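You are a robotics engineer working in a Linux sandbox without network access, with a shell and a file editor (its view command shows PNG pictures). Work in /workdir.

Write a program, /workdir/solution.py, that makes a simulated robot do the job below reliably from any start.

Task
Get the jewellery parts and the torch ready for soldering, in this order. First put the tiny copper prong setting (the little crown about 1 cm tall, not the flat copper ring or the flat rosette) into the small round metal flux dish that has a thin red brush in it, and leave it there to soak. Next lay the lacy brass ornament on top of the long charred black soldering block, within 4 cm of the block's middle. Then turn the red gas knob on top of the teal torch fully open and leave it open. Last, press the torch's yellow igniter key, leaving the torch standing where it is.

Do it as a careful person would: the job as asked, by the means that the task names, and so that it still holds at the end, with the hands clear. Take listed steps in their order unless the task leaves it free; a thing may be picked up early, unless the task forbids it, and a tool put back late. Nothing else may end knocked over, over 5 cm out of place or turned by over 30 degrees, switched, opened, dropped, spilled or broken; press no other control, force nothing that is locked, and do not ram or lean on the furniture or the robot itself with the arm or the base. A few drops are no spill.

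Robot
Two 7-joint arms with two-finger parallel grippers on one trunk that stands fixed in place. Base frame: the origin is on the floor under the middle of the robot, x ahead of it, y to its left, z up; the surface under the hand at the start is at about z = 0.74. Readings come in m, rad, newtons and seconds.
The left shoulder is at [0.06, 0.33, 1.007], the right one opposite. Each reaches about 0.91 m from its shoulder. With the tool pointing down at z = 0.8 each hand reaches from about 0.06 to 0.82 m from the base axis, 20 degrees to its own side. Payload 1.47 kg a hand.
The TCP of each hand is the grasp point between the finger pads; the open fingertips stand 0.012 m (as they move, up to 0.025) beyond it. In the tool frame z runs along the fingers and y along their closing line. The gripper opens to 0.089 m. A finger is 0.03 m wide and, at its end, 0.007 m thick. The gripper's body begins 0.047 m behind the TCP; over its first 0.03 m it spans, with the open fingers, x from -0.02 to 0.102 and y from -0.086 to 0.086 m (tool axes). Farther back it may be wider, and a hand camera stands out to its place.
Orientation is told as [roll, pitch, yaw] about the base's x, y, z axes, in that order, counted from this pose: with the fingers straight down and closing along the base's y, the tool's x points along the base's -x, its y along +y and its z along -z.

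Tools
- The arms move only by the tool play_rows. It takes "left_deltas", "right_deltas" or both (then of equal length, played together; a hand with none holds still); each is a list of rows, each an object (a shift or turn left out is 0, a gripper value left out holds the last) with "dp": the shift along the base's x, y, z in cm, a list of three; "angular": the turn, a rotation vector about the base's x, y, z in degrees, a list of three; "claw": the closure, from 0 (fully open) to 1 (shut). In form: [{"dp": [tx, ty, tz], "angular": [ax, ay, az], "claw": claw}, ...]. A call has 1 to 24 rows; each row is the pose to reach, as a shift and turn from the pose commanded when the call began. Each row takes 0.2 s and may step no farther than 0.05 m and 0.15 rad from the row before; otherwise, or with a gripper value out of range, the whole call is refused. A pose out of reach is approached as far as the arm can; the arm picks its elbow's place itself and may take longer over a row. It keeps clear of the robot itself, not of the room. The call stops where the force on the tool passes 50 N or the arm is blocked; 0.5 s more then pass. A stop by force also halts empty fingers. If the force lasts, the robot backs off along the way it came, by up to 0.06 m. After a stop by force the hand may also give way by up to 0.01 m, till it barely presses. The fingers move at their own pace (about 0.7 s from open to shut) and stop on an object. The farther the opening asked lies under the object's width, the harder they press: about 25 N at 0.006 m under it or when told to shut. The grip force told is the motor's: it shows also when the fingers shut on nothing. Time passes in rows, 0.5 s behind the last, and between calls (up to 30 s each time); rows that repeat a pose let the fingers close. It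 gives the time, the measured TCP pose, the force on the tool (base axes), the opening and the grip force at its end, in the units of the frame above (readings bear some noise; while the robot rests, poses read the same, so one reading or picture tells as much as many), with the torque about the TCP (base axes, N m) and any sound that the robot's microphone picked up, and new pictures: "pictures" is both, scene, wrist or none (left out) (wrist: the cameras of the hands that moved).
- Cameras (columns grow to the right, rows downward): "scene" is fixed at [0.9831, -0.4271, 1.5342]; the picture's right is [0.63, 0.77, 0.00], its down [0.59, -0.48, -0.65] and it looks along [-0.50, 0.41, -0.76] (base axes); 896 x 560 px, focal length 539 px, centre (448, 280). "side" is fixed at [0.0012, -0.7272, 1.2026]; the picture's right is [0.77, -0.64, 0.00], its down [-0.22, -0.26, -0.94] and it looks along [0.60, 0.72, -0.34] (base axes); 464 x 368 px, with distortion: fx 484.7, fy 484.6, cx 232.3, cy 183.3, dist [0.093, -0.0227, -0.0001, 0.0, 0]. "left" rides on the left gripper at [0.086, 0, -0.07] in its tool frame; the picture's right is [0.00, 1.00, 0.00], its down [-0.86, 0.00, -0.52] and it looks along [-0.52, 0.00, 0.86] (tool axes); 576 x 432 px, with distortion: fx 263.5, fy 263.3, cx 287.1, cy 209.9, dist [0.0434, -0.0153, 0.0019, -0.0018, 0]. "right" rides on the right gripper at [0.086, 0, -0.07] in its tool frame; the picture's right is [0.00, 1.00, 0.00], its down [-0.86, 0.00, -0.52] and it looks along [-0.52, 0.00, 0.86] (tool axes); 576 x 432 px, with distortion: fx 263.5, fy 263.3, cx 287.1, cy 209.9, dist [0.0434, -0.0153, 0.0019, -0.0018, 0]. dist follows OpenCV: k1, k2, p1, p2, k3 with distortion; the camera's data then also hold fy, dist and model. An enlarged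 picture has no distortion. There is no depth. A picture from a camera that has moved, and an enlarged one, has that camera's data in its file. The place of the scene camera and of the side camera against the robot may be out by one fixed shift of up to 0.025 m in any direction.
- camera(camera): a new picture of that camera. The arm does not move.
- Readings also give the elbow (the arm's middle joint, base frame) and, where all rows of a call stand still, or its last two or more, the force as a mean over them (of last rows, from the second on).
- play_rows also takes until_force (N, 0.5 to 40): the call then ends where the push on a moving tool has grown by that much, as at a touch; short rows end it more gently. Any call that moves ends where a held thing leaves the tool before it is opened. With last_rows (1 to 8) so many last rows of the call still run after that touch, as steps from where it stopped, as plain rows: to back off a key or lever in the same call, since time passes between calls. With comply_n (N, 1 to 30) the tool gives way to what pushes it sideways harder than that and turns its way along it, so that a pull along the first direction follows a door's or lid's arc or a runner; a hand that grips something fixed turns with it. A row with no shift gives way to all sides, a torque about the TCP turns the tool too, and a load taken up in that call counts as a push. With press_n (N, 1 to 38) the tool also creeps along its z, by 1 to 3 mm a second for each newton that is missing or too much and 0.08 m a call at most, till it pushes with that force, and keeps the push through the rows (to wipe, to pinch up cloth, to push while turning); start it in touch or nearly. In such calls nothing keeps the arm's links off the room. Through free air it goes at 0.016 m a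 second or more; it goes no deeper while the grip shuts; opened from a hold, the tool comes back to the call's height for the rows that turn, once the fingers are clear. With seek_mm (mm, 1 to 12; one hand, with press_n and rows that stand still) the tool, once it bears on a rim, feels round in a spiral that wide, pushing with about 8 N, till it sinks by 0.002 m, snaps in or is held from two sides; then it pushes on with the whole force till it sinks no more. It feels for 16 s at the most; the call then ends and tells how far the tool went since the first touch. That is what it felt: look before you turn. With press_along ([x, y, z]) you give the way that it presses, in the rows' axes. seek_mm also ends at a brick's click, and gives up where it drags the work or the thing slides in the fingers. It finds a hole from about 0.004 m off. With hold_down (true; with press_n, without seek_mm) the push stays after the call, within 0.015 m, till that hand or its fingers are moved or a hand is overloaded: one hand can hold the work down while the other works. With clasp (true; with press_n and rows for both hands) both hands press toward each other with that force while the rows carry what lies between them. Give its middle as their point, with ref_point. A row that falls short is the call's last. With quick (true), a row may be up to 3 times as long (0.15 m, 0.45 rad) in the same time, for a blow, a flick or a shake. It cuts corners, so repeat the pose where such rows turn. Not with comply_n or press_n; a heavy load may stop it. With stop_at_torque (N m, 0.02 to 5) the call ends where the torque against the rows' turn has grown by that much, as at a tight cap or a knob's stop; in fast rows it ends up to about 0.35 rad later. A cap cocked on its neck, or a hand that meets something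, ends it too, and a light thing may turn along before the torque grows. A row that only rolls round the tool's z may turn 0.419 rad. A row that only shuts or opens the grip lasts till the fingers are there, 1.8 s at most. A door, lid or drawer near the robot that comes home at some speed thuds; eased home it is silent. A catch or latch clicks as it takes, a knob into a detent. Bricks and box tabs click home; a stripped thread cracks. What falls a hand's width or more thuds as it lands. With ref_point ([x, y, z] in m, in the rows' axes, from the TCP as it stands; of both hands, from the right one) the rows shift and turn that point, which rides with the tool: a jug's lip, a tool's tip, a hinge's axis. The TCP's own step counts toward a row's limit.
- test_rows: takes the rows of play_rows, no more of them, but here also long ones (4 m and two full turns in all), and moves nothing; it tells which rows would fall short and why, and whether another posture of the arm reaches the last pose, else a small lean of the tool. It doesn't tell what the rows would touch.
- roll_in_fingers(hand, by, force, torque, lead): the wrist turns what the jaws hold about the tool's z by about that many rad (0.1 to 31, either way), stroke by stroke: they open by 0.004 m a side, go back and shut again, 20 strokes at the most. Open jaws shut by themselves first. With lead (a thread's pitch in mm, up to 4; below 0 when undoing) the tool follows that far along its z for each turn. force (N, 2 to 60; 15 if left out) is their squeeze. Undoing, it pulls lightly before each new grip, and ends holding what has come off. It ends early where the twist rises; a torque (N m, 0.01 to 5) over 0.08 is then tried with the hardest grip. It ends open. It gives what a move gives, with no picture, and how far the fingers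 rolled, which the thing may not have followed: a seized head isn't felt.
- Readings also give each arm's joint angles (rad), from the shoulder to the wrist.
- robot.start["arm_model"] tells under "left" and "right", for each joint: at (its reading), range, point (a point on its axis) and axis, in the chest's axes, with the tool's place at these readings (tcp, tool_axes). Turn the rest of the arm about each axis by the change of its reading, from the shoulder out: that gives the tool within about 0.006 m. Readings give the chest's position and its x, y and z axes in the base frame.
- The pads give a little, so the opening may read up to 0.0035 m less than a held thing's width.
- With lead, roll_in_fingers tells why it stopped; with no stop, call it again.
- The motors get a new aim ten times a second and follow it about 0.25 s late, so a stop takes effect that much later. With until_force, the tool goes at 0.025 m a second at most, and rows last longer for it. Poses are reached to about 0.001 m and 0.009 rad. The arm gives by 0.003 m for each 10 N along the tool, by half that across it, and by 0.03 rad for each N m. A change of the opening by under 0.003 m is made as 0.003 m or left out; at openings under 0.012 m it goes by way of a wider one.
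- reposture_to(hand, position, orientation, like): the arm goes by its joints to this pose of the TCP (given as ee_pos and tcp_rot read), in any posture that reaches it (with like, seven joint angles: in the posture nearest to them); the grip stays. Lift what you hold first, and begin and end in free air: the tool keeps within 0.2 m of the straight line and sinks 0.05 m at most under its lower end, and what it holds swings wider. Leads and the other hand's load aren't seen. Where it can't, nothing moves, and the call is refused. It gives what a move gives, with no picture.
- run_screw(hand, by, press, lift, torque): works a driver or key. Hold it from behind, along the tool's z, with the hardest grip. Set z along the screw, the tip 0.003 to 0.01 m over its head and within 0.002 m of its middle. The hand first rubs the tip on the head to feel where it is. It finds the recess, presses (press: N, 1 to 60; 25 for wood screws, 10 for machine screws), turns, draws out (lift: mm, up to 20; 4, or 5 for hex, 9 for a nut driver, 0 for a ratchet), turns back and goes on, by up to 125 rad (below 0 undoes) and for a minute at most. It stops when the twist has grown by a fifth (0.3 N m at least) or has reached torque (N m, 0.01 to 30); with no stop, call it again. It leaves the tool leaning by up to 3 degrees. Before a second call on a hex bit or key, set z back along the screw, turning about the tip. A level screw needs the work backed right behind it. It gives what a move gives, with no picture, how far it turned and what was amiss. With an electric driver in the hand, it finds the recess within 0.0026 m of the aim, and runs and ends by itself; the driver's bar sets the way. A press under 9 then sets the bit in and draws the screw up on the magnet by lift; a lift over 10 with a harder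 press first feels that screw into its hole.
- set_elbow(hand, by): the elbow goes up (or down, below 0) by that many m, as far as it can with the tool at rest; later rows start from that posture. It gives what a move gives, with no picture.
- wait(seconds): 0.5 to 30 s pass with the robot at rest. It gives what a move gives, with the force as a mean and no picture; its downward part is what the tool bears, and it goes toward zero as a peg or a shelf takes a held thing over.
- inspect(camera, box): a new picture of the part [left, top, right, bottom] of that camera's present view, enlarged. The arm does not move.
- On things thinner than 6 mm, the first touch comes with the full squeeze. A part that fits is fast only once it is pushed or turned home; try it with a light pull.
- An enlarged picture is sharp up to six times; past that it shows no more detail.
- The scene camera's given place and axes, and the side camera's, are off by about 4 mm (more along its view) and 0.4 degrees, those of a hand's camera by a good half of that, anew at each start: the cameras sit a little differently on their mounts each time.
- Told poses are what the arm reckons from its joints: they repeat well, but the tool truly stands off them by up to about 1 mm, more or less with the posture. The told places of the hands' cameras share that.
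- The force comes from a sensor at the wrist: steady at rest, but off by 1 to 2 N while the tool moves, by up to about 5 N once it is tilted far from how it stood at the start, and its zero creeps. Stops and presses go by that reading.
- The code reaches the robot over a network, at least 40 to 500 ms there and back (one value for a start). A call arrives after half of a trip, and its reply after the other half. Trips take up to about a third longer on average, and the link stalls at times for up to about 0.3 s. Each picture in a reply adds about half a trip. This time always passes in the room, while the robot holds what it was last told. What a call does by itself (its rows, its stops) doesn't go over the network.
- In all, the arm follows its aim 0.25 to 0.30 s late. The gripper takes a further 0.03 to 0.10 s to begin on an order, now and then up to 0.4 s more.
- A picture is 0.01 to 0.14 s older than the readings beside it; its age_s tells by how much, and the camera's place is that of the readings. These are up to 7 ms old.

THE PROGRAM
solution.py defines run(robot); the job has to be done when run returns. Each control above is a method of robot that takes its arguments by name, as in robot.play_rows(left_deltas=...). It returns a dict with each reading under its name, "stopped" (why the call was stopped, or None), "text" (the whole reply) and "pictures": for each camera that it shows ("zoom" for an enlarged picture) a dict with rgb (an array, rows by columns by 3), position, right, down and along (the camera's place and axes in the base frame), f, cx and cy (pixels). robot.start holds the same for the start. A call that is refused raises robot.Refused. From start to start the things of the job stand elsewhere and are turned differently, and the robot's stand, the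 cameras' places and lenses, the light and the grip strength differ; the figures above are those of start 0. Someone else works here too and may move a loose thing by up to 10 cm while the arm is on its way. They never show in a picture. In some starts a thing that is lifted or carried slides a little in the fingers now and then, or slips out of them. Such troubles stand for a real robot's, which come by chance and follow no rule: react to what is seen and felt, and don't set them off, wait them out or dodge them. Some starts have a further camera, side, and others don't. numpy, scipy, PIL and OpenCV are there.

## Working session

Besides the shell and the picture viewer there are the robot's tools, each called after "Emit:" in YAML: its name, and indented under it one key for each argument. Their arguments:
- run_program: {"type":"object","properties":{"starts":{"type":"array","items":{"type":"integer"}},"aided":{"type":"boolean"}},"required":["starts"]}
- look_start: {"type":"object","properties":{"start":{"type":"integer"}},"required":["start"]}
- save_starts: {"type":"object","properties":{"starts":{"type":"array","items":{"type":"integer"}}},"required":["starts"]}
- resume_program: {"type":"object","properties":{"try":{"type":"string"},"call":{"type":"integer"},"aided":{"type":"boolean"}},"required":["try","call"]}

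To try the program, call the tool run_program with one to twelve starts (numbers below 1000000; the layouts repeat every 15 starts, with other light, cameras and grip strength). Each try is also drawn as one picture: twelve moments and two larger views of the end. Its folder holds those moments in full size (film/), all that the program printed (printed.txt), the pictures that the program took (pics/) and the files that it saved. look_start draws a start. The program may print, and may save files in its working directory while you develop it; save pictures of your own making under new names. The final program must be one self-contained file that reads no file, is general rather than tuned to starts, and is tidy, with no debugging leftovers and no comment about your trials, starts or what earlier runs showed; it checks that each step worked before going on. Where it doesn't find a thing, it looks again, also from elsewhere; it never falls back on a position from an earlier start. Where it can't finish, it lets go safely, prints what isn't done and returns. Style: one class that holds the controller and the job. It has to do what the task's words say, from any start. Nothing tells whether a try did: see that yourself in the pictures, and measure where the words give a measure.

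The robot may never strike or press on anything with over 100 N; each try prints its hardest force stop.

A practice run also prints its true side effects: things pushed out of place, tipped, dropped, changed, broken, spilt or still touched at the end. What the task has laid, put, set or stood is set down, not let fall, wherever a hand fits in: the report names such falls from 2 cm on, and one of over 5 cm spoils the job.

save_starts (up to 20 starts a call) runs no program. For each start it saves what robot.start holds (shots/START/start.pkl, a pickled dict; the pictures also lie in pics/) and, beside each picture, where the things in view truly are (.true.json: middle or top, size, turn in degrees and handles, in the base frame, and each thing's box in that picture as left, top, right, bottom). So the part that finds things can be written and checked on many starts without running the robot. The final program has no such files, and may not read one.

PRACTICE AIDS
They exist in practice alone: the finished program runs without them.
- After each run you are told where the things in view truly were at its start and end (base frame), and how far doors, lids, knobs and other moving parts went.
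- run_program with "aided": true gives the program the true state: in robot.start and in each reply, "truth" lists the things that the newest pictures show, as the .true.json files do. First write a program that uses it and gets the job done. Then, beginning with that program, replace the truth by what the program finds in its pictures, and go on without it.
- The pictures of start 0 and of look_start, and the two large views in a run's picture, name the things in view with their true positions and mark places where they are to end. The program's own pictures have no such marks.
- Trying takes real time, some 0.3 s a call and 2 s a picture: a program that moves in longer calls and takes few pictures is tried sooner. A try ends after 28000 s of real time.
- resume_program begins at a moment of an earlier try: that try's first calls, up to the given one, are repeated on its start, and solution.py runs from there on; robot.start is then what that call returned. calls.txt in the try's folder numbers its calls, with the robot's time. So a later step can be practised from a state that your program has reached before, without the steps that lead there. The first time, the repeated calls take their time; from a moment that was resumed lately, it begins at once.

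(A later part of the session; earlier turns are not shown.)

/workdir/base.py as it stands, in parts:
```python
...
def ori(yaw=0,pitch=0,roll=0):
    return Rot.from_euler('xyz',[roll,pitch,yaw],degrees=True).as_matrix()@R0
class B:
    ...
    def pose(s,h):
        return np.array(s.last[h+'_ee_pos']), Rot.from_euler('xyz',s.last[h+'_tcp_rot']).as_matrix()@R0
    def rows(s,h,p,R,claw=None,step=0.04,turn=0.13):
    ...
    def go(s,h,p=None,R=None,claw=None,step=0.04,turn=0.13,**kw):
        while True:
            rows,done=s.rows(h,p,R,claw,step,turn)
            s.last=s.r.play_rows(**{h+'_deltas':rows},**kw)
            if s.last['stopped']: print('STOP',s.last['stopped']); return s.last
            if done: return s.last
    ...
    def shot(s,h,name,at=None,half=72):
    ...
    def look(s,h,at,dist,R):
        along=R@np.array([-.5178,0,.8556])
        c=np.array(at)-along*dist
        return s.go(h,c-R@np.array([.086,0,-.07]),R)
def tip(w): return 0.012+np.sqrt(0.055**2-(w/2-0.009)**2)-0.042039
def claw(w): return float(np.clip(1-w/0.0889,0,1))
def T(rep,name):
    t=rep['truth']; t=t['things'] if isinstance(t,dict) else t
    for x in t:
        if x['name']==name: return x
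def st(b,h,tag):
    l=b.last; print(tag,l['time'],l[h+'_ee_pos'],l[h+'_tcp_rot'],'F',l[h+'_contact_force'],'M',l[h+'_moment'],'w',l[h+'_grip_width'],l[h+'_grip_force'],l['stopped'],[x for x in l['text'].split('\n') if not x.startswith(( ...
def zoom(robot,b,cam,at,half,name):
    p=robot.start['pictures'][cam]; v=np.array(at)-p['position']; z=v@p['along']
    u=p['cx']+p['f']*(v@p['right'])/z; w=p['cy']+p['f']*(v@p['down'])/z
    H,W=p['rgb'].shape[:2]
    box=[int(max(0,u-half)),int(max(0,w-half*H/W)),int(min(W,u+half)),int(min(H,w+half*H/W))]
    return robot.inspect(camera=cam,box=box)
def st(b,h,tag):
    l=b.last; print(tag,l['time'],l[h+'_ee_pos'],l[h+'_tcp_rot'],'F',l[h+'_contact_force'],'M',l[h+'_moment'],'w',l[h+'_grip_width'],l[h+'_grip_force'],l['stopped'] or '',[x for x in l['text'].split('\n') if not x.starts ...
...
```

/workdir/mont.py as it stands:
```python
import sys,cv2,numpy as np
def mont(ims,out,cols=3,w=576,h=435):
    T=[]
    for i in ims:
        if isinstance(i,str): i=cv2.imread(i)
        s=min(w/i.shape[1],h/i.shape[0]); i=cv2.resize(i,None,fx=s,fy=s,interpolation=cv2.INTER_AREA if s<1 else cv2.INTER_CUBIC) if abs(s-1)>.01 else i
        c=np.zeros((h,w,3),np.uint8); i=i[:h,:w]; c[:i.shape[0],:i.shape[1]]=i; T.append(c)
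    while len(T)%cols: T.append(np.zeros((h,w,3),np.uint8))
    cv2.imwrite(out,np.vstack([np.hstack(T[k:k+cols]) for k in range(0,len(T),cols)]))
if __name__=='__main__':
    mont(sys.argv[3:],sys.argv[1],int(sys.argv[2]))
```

```bash
cd /workdir; P=runs/006_start7/pics; python3 -c "
from mont import *
import glob
f=sorted(glob.glob('$P/*.png'))[4:]; print(f)
mont([f[i] for i in (1,2,3,4,6,7)],'v/a.png',3,576,400)"
```

```text
['runs/006_start7/pics/011_zoom.png', 'runs/006_start7/pics/015_left.png', 'runs/006_start7/pics/017_zoom.png', 'runs/006_start7/pics/018_left.png', 'runs/006_start7/pics/022_zoom.png', 'runs/006_start7/pics/023_left.png', 'runs/006_start7/pics/027_zoom.png', 'runs/006_start7/pics/028_left.png']
```

View /workdir/v/a.png

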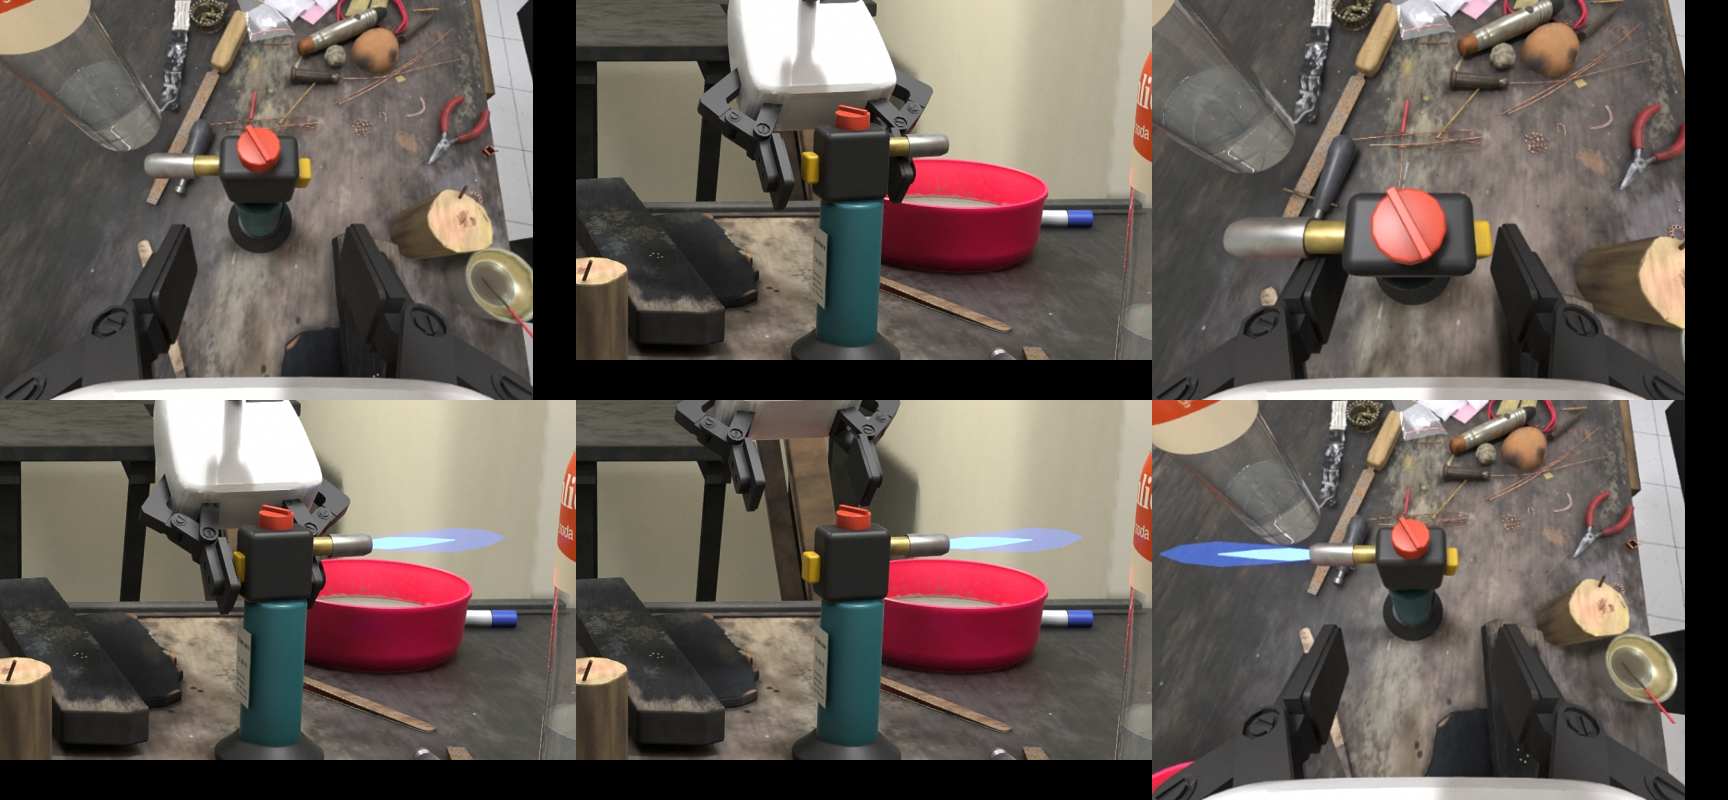

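```bash
cd /workdir; python3 -c "
from mont import *
ims=[cv2.imread(f'shots/{s}/pics/000_{h}.png')[:330] for s,h in [(1,'right'),(2,'left'),(3,'right'),(4,'left'),(5,'right'),(6,'left'),(8,'right'),(9,'left'),(10,'right'),(11,'left'),(12,'right'),(13,'left')]]
mont(ims,'v/a.png',3,576,330)"
```

```text
(no output)
```

View /workdir/v/a.png

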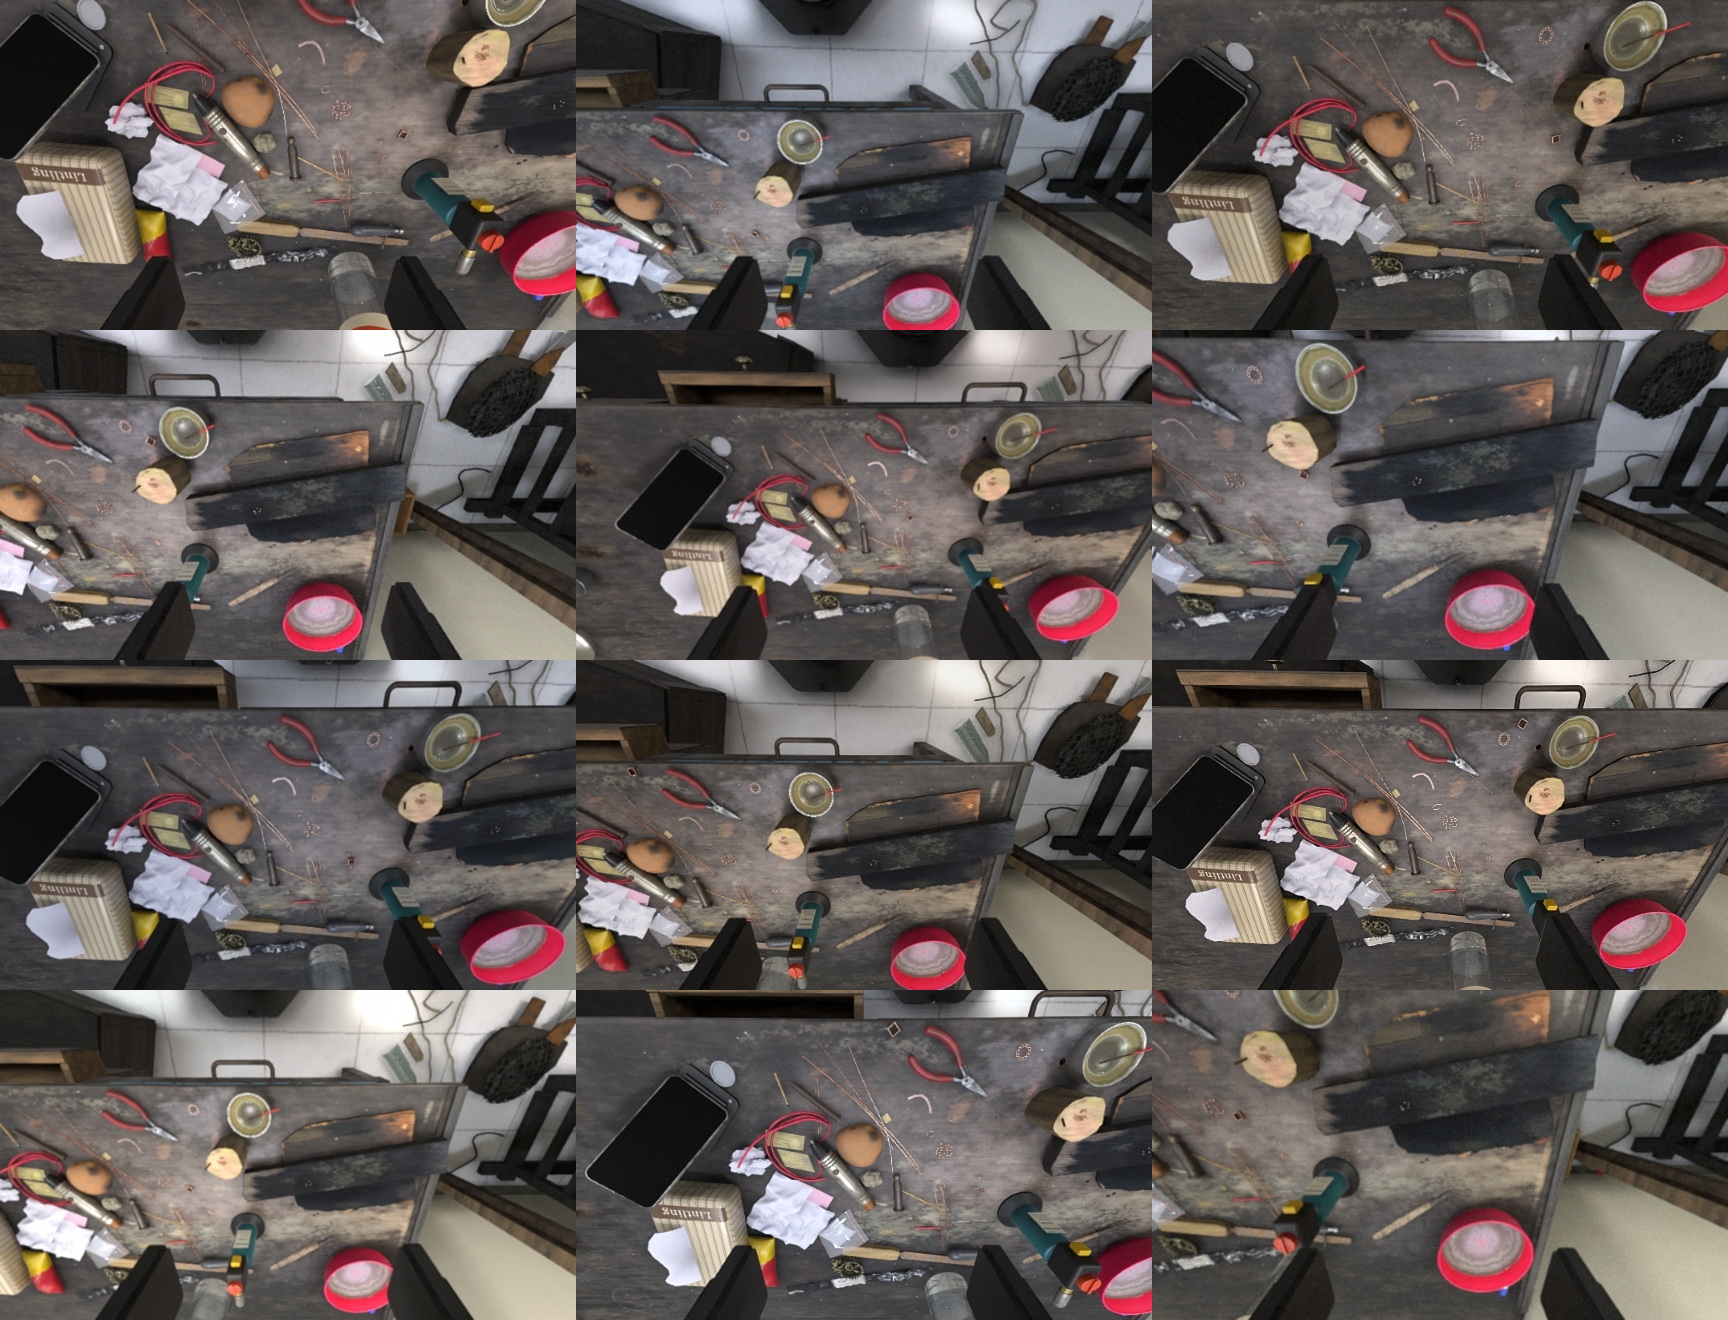

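```bash
cd /workdir; cat base.py > solution.py; cat >> solution.py <<'E'
def show(r,n):
    t=T(r,n); print('    ',n,t and (t['centre'],t.get('yaw'),t.get('tilt'),t.get('foot_top_z')))
def run(robot):
    b=B(robot); h='right'
    s=T(robot.start,'copper prong setting'); S=np.array(s['centre']); a=(s['yaw']+60)%90-60
    D=np.array(T(robot.start,'flux dish')['centre']); O=np.array(T(robot.start,'brass filigree ornament')['centre']); Bk=np.array(T(robot.start,'charred soldering block')['centre'])
    b.go('left',[0.35,0.45,1.15])
    b.go(h,[S[0],S[1],0.95],ori(a),claw=claw(0.026))
    b.go(h,[S[0],S[1],0.81],ori(a)); b.shot(h,'x',S,60)
    b.go(h,[S[0],S[1],0.775],ori(a))
    b.go(h,[S[0],S[1],0.76],ori(a),step=0.002,until_force=3); st(b,h,'touch')
    z=b.pose(h)[0][2]
    b.go(h,[S[0],S[1],z+0.003]); st(b,h,'up')
    b.go(h,claw=claw(0.003)); st(b,h,'grip'); b.shot(h,'x',S,60)
    b.go(h,[S[0],S[1],0.87],step=0.02); st(b,h,'lift');  b.shot(h,'x',b.pose(h)[0]-[0,0,0.02],60)
    R=ori(-20)
    P=D+[-0.002,-0.003,0]
    b.go(h,[P[0],P[1],0.87],R)
    b.go(h,[P[0],P[1],0.80],R,step=0.02)
    b.go(h,[P[0],P[1],0.77],R,step=0.002,until_force=2.5); st(b,h,'touch dish'); 
    r=zoom(robot,b,'scene',D,100,'a'); show(r,'copper prong setting'); show(r,'flux brush'); show(r,'flux dish')
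    b.go(h,b.pose(h)[0]+[0,0,0.002])
    b.go(h,claw=claw(0.017)); st(b,h,'open')
    b.go(h,[P[0],P[1],0.87],R,step=0.02); b.shot(h,'x',D,60)
    r=zoom(robot,b,'scene',D,100,'a'); show(r,'copper prong setting'); show(r,'flux brush'); show(r,'flux dish')
    O=O+[0.001,0.008,0]; R=ori(-98)
    b.go(h,[P[0],-0.2,0.95],ori(-50))
    b.go(h,[O[0],O[1],0.9],R,claw=claw(0.066)); print(b.last['right_joint angles'],b.last['right_elbow'])
    b.go(h,[O[0],O[1],0.80],R); b.shot(h,'x')
    b.go(h,[O[0],O[1],0.755],R,step=0.003,until_force=3); st(b,h,'touch orn')
    b.go(h,[O[0],O[1],0.743+tip(0.047)]); 
    b.go(h,claw=claw(0.036)); st(b,h,'grip'); b.shot(h,'x')
    b.go(h,[O[0],O[1],0.88],step=0.02); st(b,h,'lift'); b.shot(h,'x')
    b.go(h,[0.46,-0.12,0.88],ori(-90))
    b.go(h,[Bk[0],Bk[1],0.88],ori(-80)); print(b.last['right_joint angles'],b.last['right_elbow'])
    b.go(h,[Bk[0],Bk[1],0.815],ori(-80),step=0.02)
    b.go(h,[Bk[0],Bk[1],0.79],ori(-80),step=0.002,until_force=2.5); st(b,h,'touch block')
    b.go(h,claw=claw(0.062)); st(b,h,'open')
    b.go(h,[Bk[0],Bk[1],0.9],step=0.02); b.shot(h,'x')
E
```

```text
(no output)
```

Emit:
run_program:
  starts: [5]
  aided: true

```text
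start 5: the program ran to its end; ended at 50 s after 37 calls; force stops 0; side effects: none; picture: runs/007_start5/film.png
truly, at the start (base frame, m): copper prong setting middle [0.488, -0.084, 0.744], turned 51.0 degrees; flux dish middle [0.339, 0.064, 0.755], turned -90.0 degrees; brass filigree ornament middle [0.703, -0.26, 0.749], turned -98.0 degrees; charred soldering block middle [0.436, 0.218, 0.761], turned -90.0 degrees; torch gas knob middle [0.57, 0.04, 0.901], turned to 0.0 degrees (shut 0.0, open 120.0); torch igniter key middle [0.543, 0.04, 0.871], slid to -0.0 (shut 0.0, open 0.005); flux brush middle [0.337, 0.086, 0.768], turned -91.0 degrees; round wooden block middle [0.403, 0.025, 0.781], turned -90.0 degrees; butane torch middle [0.585, 0.04, 0.818], turned -90.0 degrees; sooted clay tile middle [0.389, 0.224, 0.744], turned -90.0 degrees; copper halo ring middle [0.335, -0.028, 0.741], turned -90.0 degrees; chain nose pliers middle [0.362, -0.116, 0.745], turned -90.0 degrees; broken black tile middle [0.487, 0.248, 0.744], turned -90.0 degrees; chain nose pliers handle middle [0.334, -0.117, 0.745], turned to 0.0 degrees (shut 0.0, open 35.0); bent copper strip middle [0.397, -0.149, 0.74], turned -90.0 degrees; bright copper wire middle [0.412, -0.214, 0.742], turned -90.0 degrees
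truly, at the end (base frame, m): copper prong setting middle [0.337, 0.061, 0.759], turned 70.0 degrees; flux dish middle [0.339, 0.065, 0.755], turned -90.0 degrees; brass filigree ornament middle [0.436, 0.21, 0.782], turned -80.0 degrees; charred soldering block middle [0.436, 0.218, 0.761], turned -90.0 degrees; torch gas knob middle [0.57, 0.04, 0.901], turned to 0.0 degrees (shut 0.0, open 120.0); torch igniter key middle [0.543, 0.04, 0.871], slid to -0.0 (shut 0.0, open 0.005); sooted clay tile middle [0.389, 0.224, 0.744], turned -90.0 degrees; broken black tile middle [0.487, 0.248, 0.744], turned -90.0 degrees; flux brush middle [0.338, 0.083, 0.767], turned -90.0 degrees; round wooden block middle [0.403, 0.025, 0.781], turned -90.0 degrees; butane torch middle [0.585, 0.04, 0.818], turned -90.0 degrees; soldering tweezers leaf middle [0.652, 0.143, 0.745], turned to -0.0 degrees (shut 0.0, open 2.0); soldering tweezers middle [0.644, 0.155, 0.741], turned -90.0 degrees; metal scrap middle [0.333, -0.004, 0.741], turned -90.0 degrees; blue lined tool drawer middle [0.495, 0.038, 0.672], slid to 0.0 (shut 0.0, open 0.33); pink quench bowl middle [0.696, 0.28, 0.768], turned -90.0 degrees
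truly, parts that move: torch gas knob turns from 0 (shut) to 120 (open) degrees: 0 at the start, 0 to 0 on the way, 0 at the end; torch igniter key slides from 0 (shut) to 5 (open) mm: -0 at the start, -0 to -0 on the way, -0 at the end; chain nose pliers handle turns from 0 (shut) to 35 (open) degrees: 0 at the start, 0 to 0 on the way, 0 at the end; blue lined tool drawer slides from 0 (shut) to 330 (open) mm: 0 at the start, 0 to 0 on the way, 0 at the end; soldering tweezers leaf turns from 0 (shut) to 2 (open) degrees: -0 at the start, -0 to -0 on the way, -0 at the end
 prong setting ([0.337, 0.061, 0.76], 70.0, 1, [0.756, 0.765])
     flux brush ([0.337, 0.086, 0.768], -91.0, 4, [0.754, 0.782])
     flux dish ([0.34, 0.065, 0.755], -90.0, 0, [0.74, 0.77])
open 21.5 [0.3374, 0.0609, 0.7887] [0.0, -0.002, -0.349] F [0.6, -0.2, 0.6] M [0.0, 0.04, -0.01] w 0.0169 0.1  
x [231, 137, 351, 227] (435, 576, 3) {'position': array([0.2546, 0.0898, 0.94  ]), 'right': array([3.431e-01, 9.393e-01, 1.000e-04]), 'down': array([ 0.8027, -0.2933,  0.5193]), 'along': array([ 0.4878, -0.1781, -0.8546]), 'f': 1267.4, 'cx': 268.9, 'cy': 351.6, 'age_s': 0.117}
     copper prong setting ([0.337, 0.061, 0.759], 70.0, 0, [0.755, 0.764])
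     flux brush ([0.338, 0.083, 0.767], -90.0, 5, [0.753, 0.781])
     flux dish ([0.339, 0.065, 0.755], -90.0, 0, [0.74, 0.77])
[0.517, 0.768, -0.621, 1.258, 0.44, 1.246, -1.543] [0.279, -0.241, 1.1881]
STOP stopped in row 11 (right hand): the force on the tool changed by as much as was asked; the commanded pose now lies on the row's line, as far along as the tool got
touch orn 34.2 [0.7039, -0.2519, 0.7752] [0.002, 0.0, -1.712] F [0.0, -0.1, 1.0] M [-0.01, 0.02, 0.01] w 0.066 0.3 stopped in row 11 (right hand): the force on the tool changed by as much as was asked; the commanded pose now lies on the row's line, as far along as the tool got ["stopped in row 11 (right hand): the force on the tool changed by as much as was asked; the commanded pose now lies on the row's line, as far along as the tool got"]
grip 36.3 [0.7063, -0.2522, 0.7728] [0.005, 0.002, -1.712] F [-1.3, -0.2, 8.8] M [-0.06, 0.04, 0.0] w 0.0484 27.8  
lift 38.3 [0.7012, -0.2522, 0.8734] [0.0, 0.0, -1.712] F [-0.2, -0.5, -0.7] M [0.07, -0.03, -0.01] w 0.0484 27.8  
[1.215, 0.803, -0.4, 1.178, 0.3, 1.211, -0.913] [0.1642, -0.108, 1.176]
STOP stopped in row 7 (right hand): the force on the tool changed by as much as was asked; the commanded pose now lies on the row's line, as far along as the tool got
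touch block 46.6 [0.4358, 0.2186, 0.8064] [0.002, 0.0, -1.391] F [0.2, 0.0, 0.5] M [0.03, 0.0, 0.0] w 0.0484 28.0 stopped in row 7 (right hand): the force on the tool changed by as much as was asked; the commanded pose now lies on the row's line, as far along as the tool got ["stopped in row 7 (right hand): the force on the tool changed by as much as was asked; the commanded pose now lies on the row's line, as far along as the tool got"]
open 47.6 [0.4358, 0.2186, 0.8063] [0.002, -0.002, -1.391] F [-0.1, -0.3, 0.2] M [0.04, -0.02, 0.0] w 0.0624 0.0
```

```bash
cd /workdir; sed -i "s/^            print(name,box,pic.*$//; s/if s.last\['stopped'\]: print('STOP',s.last\['stopped'\]); return/if s.last['stopped']: return/; s/l\['stopped'\] or '',\[x for x in l\['text'\].split('\\\\n') if not x.startswith(('left_','right_','chest','time','left joints'/(l['stopped'] or '')[:60],[x for x in l['text'].split('\\\\n') if not x.startswith(('stopped','left_','right_','chest','time','left joints'/" base.py; grep -v "^x \|^STOP" runs/007_start5/printed.txt | cut -c1-150 | head -6; P=runs/007_start5/pics; python3 -c "
from mont import *
import glob
f=sorted(glob.glob('$P/*.png'))[4:]; print(f)
mont([f[i] for i in (0,1,2,3,4,6,7,8,9)],'v/a.png',3,500,378)"
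```

```text
touch 9.6 [0.4878, -0.0836, 0.7671] [0.0, 0.0, -0.682] F [0.3, -0.1, 0.2] M [0.03, 0.02, 0.0] w 0.0255 0.1 stopped in row 6 (right hand): the force on
up 10.4 [0.4872, -0.0838, 0.7704] [0.0, 0.0, -0.68] F [0.4, -0.3, -0.2] M [0.04, 0.05, -0.01] w 0.0255 0.0  
grip 11.7 [0.488, -0.0843, 0.7703] [0.002, 0.0, -0.683] F [0.2, -0.2, 0.2] M [0.01, 0.0, -0.01] w 0.0112 20.1  
lift 13.5 [0.4875, -0.0841, 0.8701] [0.0, 0.0, -0.683] F [0.1, 0.1, -0.2] M [-0.02, 0.01, 0.0] w 0.0112 19.8  
touch dish 19.5 [0.3371, 0.0613, 0.7863] [0.0, 0.003, -0.353] F [0.3, -0.2, 0.3] M [0.01, 0.02, 0.0] w 0.0112 20.1 stopped in row 10 (right hand): the
     copper prong setting ([0.337, 0.061, 0.76], 70.0, 1, [0.756, 0.765])
['runs/007_start5/pics/005_zoom.png', 'runs/007_start5/pics/011_zoom.png', 'runs/007_start5/pics/013_zoom.png', 'runs/007_start5/pics/018_zoom.png', 'runs/007_start5/pics/023_zoom.png', 'runs/007_start5/pics/024_zoom.png', 'runs/007_start5/pics/029_right.png', 'runs/007_start5/pics/034_right.png', 'runs/007_start5/pics/036_right.png', 'runs/007_start5/pics/045_right.png']
```

View /workdir/v/a.png

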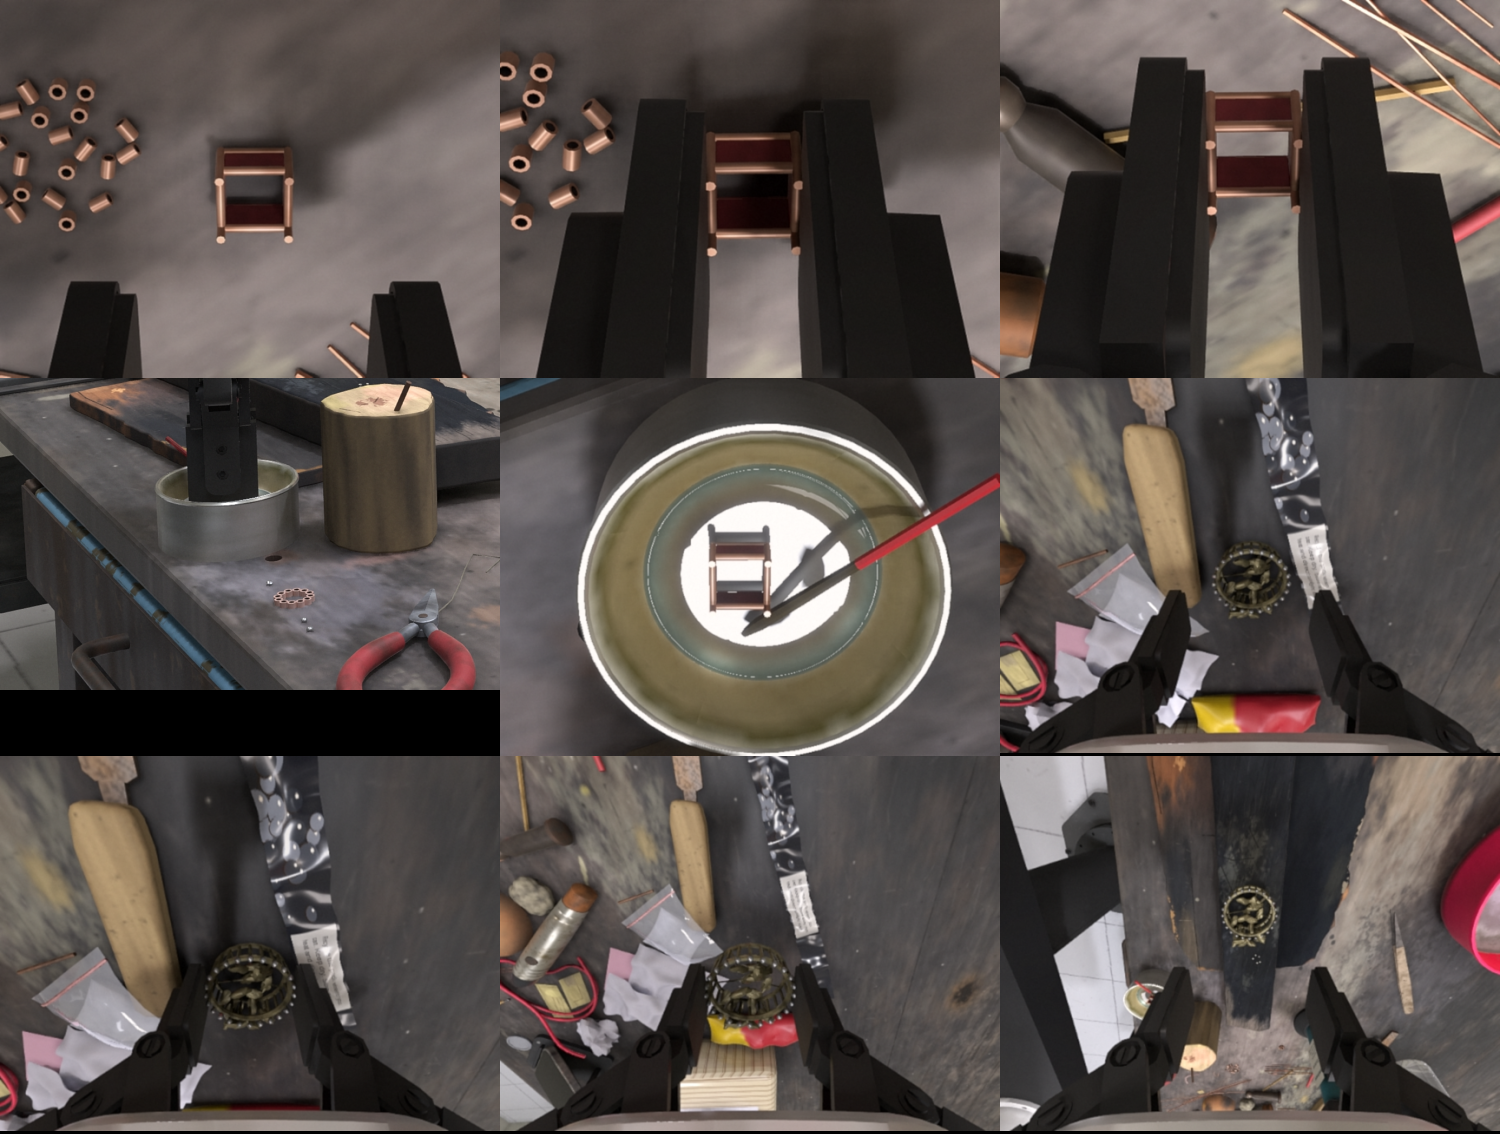

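```bash
cd /workdir; cat base.py > solution.py; cat >> solution.py <<'E'
import json
TAGS=[]
def snap(b,h,tag,box):
    box=[int(round(v)) for v in box]
    r=b.r.inspect(camera=h,box=box); TAGS.append([tag,h,r.get('truth')])
def aim(b,h,tag,at,half):
    p,R=b.pose(h)
    c=p+R@np.array([.086,0,-.07]); v=R.T@(np.array(at)-c)
    z=v@[-.5178,0,.8556]; u=287.1+263.5*v[1]/z; w=209.9+263.5*(v@[-.8556,0,-.5178])/z
    hw=half*263.5/z; hh=hw*.75
    u=np.clip(u,hw,576-hw); w=np.clip(w,hh,max(hh,236-hh))
    snap(b,h,tag,[u-hw,w-hh,u+hw,w+hh])
def both(b,pl,pr,R):
    l,_=b.rows('left',pl,R); r,_=b.rows('right',pr,R); n=max(len(l),len(r))
    l+= [l[-1]]*(n-len(l)); r+=[r[-1]]*(n-len(r))
    b.last=b.r.play_rows(left_deltas=l,right_deltas=r)
def scan(b,h,tag,at,zt,half,yaw=0,base=0.04,ahead=0.07):
    R=ori(yaw)
    for k,(dx,dy) in enumerate([(0,0),(0.3,1),(0.3,-1),(-0.9,0)]):
        cam=np.array([at[0],at[1],zt+0.07])+R@np.array([ahead+dx*base,dy*base,0])
        b.go(h,cam-R@np.array([.086,0,-.07]),R); aim(b,h,tag,at,half)
def run(robot):
    b=B(robot)
    g=lambda n:np.array(T(robot.start,n)['centre'])
    S,D,O,Bk,K=map(g,['copper prong setting','flux dish','brass filigree ornament','charred soldering block','torch gas knob'])
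    for tag,x,pitch in(('near',0.34,0),('far',0.52,-10)):
        for dx,dy in [(0,0),(-0.02,0.055),(-0.02,-0.055),(0.05,0)]:
            both(b,[x+dx,0.22+dy,1.13],[x+dx,-0.2+dy,1.13],ori(0,pitch))
            for h in('left','right'):
                snap(b,h,tag+h,[128,0,448,240])
    for dx,dy,dz in [(0,0,0),(0,0.04,0),(0,-0.04,0),(0,0,0.04)]:
        both(b,[0.42+dx,0.4+dy,1.15],[0.42+dx,-0.06+dy,1.13+dz],ori(0,-35))
        snap(b,'right','tall',[0,0,576,432])
    b.go('left',[0.3,0.45,1.15],ori(0))
    h='right'
    scan(b,h,'setting',S,0.95,0.11)
    aim(b,h,'settingzoom',S,0.04)
    scan(b,h,'dish',D,0.95,0.11)
    C=[0.45,-0.12,0.74]
    for yaw,pitch in[(0,0),(-60,10),(-120,-10),(-180,10)]:
        R=ori(yaw,pitch); b.go(h,[0.45,-0.15,1.0],R); b.look(h,C,0.33,R) if False else None
        ray=R@np.array([-np.sin(.3),0,np.cos(.3)]); cam=np.array(C)-ray*0.33
        b.go(h,cam-R@np.array([.086,0,-.07]),R); aim(b,h,'calright',C,0.13)
    b.go(h,[0.55,-0.3,1.0],ori(0))
    scan(b,h,'ornament',O,0.92,0.1)
    b.go(h,[0.35,-0.35,1.1],ori(0))
    h='left'
    scan(b,h,'block',Bk,1.05,0.22,base=0.055,ahead=0.08)
    b.go(h,[0.5,0.1,1.05])
    scan(b,h,'torch',K,1.03,0.07,base=0.03,ahead=0.05)
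    json.dump(TAGS,open('tags.json','w'))
E
```

```text
(no output)
```

Emit:
run_program:
  starts: [0,4,13]
  aided: true

```text
start 0: the program ran to its end; ended at 101 s after 90 calls; force stops 0; side effects: none; picture: runs/008_start0/film.png
truly, at the start (base frame, m): copper prong setting middle [0.363, -0.105, 0.744], turned -175.0 degrees; flux dish middle [0.39, 0.064, 0.755], turned -90.0 degrees; brass filigree ornament middle [0.753, -0.26, 0.749], turned -98.0 degrees; charred soldering block middle [0.486, 0.218, 0.761], turned -90.0 degrees; torch gas knob middle [0.62, 0.04, 0.901], turned to 0.0 degrees (shut 0.0, open 120.0); torch igniter key middle [0.593, 0.04, 0.871], slid to -0.0 (shut 0.0, open 0.005); flux brush middle [0.387, 0.086, 0.768], turned -91.0 degrees; round wooden block middle [0.453, 0.025, 0.781], turned -90.0 degrees; butane torch middle [0.635, 0.04, 0.818], turned -90.0 degrees; sooted clay tile middle [0.439, 0.224, 0.744], turned -90.0 degrees; broken black tile middle [0.537, 0.248, 0.744], turned -90.0 degrees; copper halo ring middle [0.385, -0.028, 0.741], turned -90.0 degrees; steel binding wire middle [0.441, -0.06, 0.74], turned -90.0 degrees; chain nose pliers handle middle [0.384, -0.117, 0.745], turned to 0.0 degrees (shut 0.0, open 35.0); chain nose pliers middle [0.412, -0.116, 0.745], turned -90.0 degrees; tiny copper rosette middle [0.585, -0.031, 0.741], turned -90.0 degrees
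truly, at the end (base frame, m): copper prong setting middle [0.363, -0.105, 0.744], turned -175.0 degrees; flux dish middle [0.39, 0.064, 0.755], turned -90.0 degrees; brass filigree ornament middle [0.753, -0.26, 0.749], turned -98.0 degrees; charred soldering block middle [0.486, 0.218, 0.761], turned -90.0 degrees; torch gas knob middle [0.62, 0.04, 0.901], turned to 0.0 degrees (shut 0.0, open 120.0); torch igniter key middle [0.593, 0.04, 0.871], slid to -0.0 (shut 0.0, open 0.005); lid middle [0.812, -0.057, 1.053], turned -90.0 degrees; butane torch middle [0.635, 0.04, 0.818], turned -90.0 degrees; water bottle middle [0.812, -0.057, 0.899], turned -90.0 degrees; black pin vice middle [0.73, -0.021, 0.752], turned -90.0 degrees; tiny copper rosette middle [0.585, -0.031, 0.741], turned -90.0 degrees; thick copper wire middle [0.631, -0.087, 0.742], turned -90.0 degrees; fine copper wire middle [0.62, -0.081, 0.741], turned -90.0 degrees; thick copper wire middle [0.649, -0.092, 0.742], turned -90.0 degrees; fine copper wire middle [0.626, -0.093, 0.742], turned -90.0 degrees; part stripped red wire middle [0.656, -0.064, 0.742], turned -90.0 degrees
truly, parts that move: torch gas knob turns from 0 (shut) to 120 (open) degrees: 0 at the start, 0 to 0 on the way, 0 at the end; torch igniter key slides from 0 (shut) to 5 (open) mm: -0 at the start, -0 to -0 on the way, -0 at the end; chain nose pliers handle turns from 0 (shut) to 35 (open) degrees: 0 at the start, 0 to 0 on the way, 0 at the end; soldering tweezers leaf turns from 0 (shut) to 2 (open) degrees: -0 at the start, -0 to -0 on the way, -0 at the end

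start 4: the program ran to its end; ended at 120 s after 90 calls; force stops 0; side effects: none; picture: runs/008_start4/film.png
truly, at the start (base frame, m): copper prong setting middle [0.404, 0.005, 0.744], turned -123.0 degrees; flux dish middle [0.39, 0.064, 0.755], turned -90.0 degrees; brass filigree ornament middle [0.753, -0.26, 0.749], turned -98.0 degrees; charred soldering block middle [0.486, 0.218, 0.761], turned -90.0 degrees; torch gas knob middle [0.62, 0.04, 0.901], turned to 0.0 degrees (shut 0.0, open 120.0); torch igniter key middle [0.593, 0.04, 0.871], slid to -0.0 (shut 0.0, open 0.005); chain nose pliers handle middle [0.384, -0.117, 0.745], turned to 0.0 degrees (shut 0.0, open 35.0); chain nose pliers middle [0.412, -0.116, 0.745], turned -90.0 degrees; flux brush middle [0.387, 0.086, 0.768], turned -91.0 degrees; bent copper strip middle [0.446, -0.149, 0.74], turned -90.0 degrees; round wooden block middle [0.453, 0.025, 0.781], turned -90.0 degrees; sooted clay tile middle [0.439, 0.224, 0.744], turned -90.0 degrees; copper halo ring middle [0.385, -0.028, 0.741], turned -90.0 degrees; steel binding wire middle [0.441, -0.06, 0.74], turned -90.0 degrees; brass square middle [0.466, -0.194, 0.74], turned -90.0 degrees; bright copper wire middle [0.462, -0.214, 0.742], turned -90.0 degrees
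truly, at the end (base frame, m): copper prong setting middle [0.404, 0.005, 0.744], turned -123.0 degrees; flux dish middle [0.39, 0.064, 0.755], turned -90.0 degrees; brass filigree ornament middle [0.753, -0.26, 0.749], turned -98.0 degrees; charred soldering block middle [0.486, 0.218, 0.761], turned -90.0 degrees; torch gas knob middle [0.62, 0.04, 0.901], turned to 0.0 degrees (shut 0.0, open 120.0); torch igniter key middle [0.593, 0.04, 0.871], slid to -0.0 (shut 0.0, open 0.005); lid middle [0.812, -0.057, 1.053], turned -90.0 degrees; butane torch middle [0.635, 0.04, 0.818], turned -90.0 degrees; water bottle middle [0.812, -0.057, 0.899], turned -90.0 degrees; black pin vice middle [0.73, -0.021, 0.752], turned -90.0 degrees; tiny copper rosette middle [0.585, -0.031, 0.741], turned -90.0 degrees; thick copper wire middle [0.631, -0.087, 0.742], turned -90.0 degrees; fine copper wire middle [0.62, -0.081, 0.741], turned -90.0 degrees; thick copper wire middle [0.649, -0.092, 0.742], turned -90.0 degrees; fine copper wire middle [0.626, -0.093, 0.742], turned -90.0 degrees; part stripped red wire middle [0.656, -0.064, 0.742], turned -90.0 degrees
truly, parts that move: torch gas knob turns from 0 (shut) to 120 (open) degrees: 0 at the start, 0 to 0 on the way, 0 at the end; torch igniter key slides from 0 (shut) to 5 (open) mm: -0 at the start, -0 to -0 on the way, -0 at the end; chain nose pliers handle turns from 0 (shut) to 35 (open) degrees: 0 at the start, 0 to 0 on the way, 0 at the end; soldering tweezers leaf turns from 0 (shut) to 2 (open) degrees: -0 at the start, -0 to -0 on the way, -0 at the end

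start 13: the program ran to its end; ended at 88 s after 90 calls; force stops 0; side effects: none; picture: runs/008_start13/film.png
truly, at the start (base frame, m): copper prong setting middle [0.425, -0.073, 0.744], turned -158.0 degrees; flux dish middle [0.289, 0.064, 0.755], turned -90.0 degrees; brass filigree ornament middle [0.653, -0.26, 0.749], turned -98.0 degrees; charred soldering block middle [0.386, 0.218, 0.761], turned -90.0 degrees; torch gas knob middle [0.52, 0.04, 0.901], turned to 0.0 degrees (shut 0.0, open 120.0); torch igniter key middle [0.493, 0.04, 0.871], slid to -0.0 (shut 0.0, open 0.005); butane torch middle [0.535, 0.04, 0.818], turned -90.0 degrees; broken black tile middle [0.437, 0.248, 0.744], turned -90.0 degrees; sooted clay tile middle [0.339, 0.224, 0.744], turned -90.0 degrees; flux brush middle [0.287, 0.086, 0.768], turned -91.0 degrees; round wooden block middle [0.353, 0.025, 0.781], turned -90.0 degrees; chain nose pliers middle [0.312, -0.116, 0.745], turned -90.0 degrees; bent copper strip middle [0.347, -0.149, 0.74], turned -90.0 degrees; jump ring middle [0.365, -0.102, 0.74], turned -90.0 degrees; clay crucible middle [0.405, -0.232, 0.754], turned -98.0 degrees; bright copper wire middle [0.391, -0.189, 0.741], turned -90.0 degrees
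truly, at the end (base frame, m): copper prong setting middle [0.425, -0.073, 0.744], turned -158.0 degrees; flux dish middle [0.289, 0.064, 0.755], turned -90.0 degrees; brass filigree ornament middle [0.653, -0.26, 0.749], turned -98.0 degrees; charred soldering block middle [0.386, 0.218, 0.761], turned -90.0 degrees; torch gas knob middle [0.52, 0.04, 0.901], turned to 0.0 degrees (shut 0.0, open 120.0); torch igniter key middle [0.493, 0.04, 0.871], slid to -0.0 (shut 0.0, open 0.005); lid middle [0.712, -0.057, 1.053], turned -90.0 degrees; butane torch middle [0.535, 0.04, 0.818], turned -90.0 degrees; water bottle middle [0.712, -0.057, 0.899], turned -90.0 degrees; black pin vice middle [0.63, -0.021, 0.752], turned -90.0 degrees; soldering tweezers leaf middle [0.602, 0.143, 0.745], turned to -0.0 degrees (shut 0.0, open 2.0); soldering tweezers middle [0.594, 0.155, 0.741], turned -90.0 degrees; tiny copper rosette middle [0.485, -0.031, 0.741], turned -90.0 degrees; thick copper wire middle [0.531, -0.087, 0.742], turned -90.0 degrees; thick copper wire middle [0.549, -0.092, 0.742], turned -90.0 degrees; fine copper wire middle [0.52, -0.081, 0.741], turned -90.0 degrees
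truly, parts that move: torch gas knob turns from 0 (shut) to 120 (open) degrees: 0 at the start, 0 to 0 on the way, 0 at the end; torch igniter key slides from 0 (shut) to 5 (open) mm: -0 at the start, -0 to -0 on the way, -0 at the end; chain nose pliers handle turns from 0 (shut) to 35 (open) degrees: 0 at the start, 0 to 0 on the way, 0 at the end; soldering tweezers leaf turns from 0 (shut) to 2 (open) degrees: -0 at the start, -0 to -0 on the way, -0 at the end
```

```bash
cd /workdir; cat > data.py <<'E'
import json,glob,cv2,numpy as np
def loadpic(f):
    j=json.load(open(f[:-4]+'.json')); p={k:(np.array(v) if isinstance(v,list) else v) for k,v in j.items()}
    p['rgb']=cv2.imread(f)[...,::-1].copy(); p['file']=f; return p
def load(run):
    tags=json.load(open(f'runs/{run}/tags.json')); fs=sorted(glob.glob(f'runs/{run}/pics/*zoom.png')); assert len(tags)==len(fs)
    D={}
    for t,f in zip(tags,fs): D.setdefault(t[0],[]).append(loadpic(f))
    return D
E
python3 -c "
from data import *; from mont import *
D=load('008_start4'); print({k:len(v) for k,v in D.items()})
mont([D[k][0]['file'] for k in ['nearright','nearleft','farright','farleft','tall','setting','settingzoom','dish','calright','ornament','block','torch']],'v/a.png',4,480,362)"
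```

```text
{'nearleft': 4, 'nearright': 4, 'farleft': 4, 'farright': 4, 'tall': 4, 'setting': 4, 'settingzoom': 1, 'dish': 4, 'calright': 4, 'ornament': 4, 'block': 4, 'torch': 4}
```

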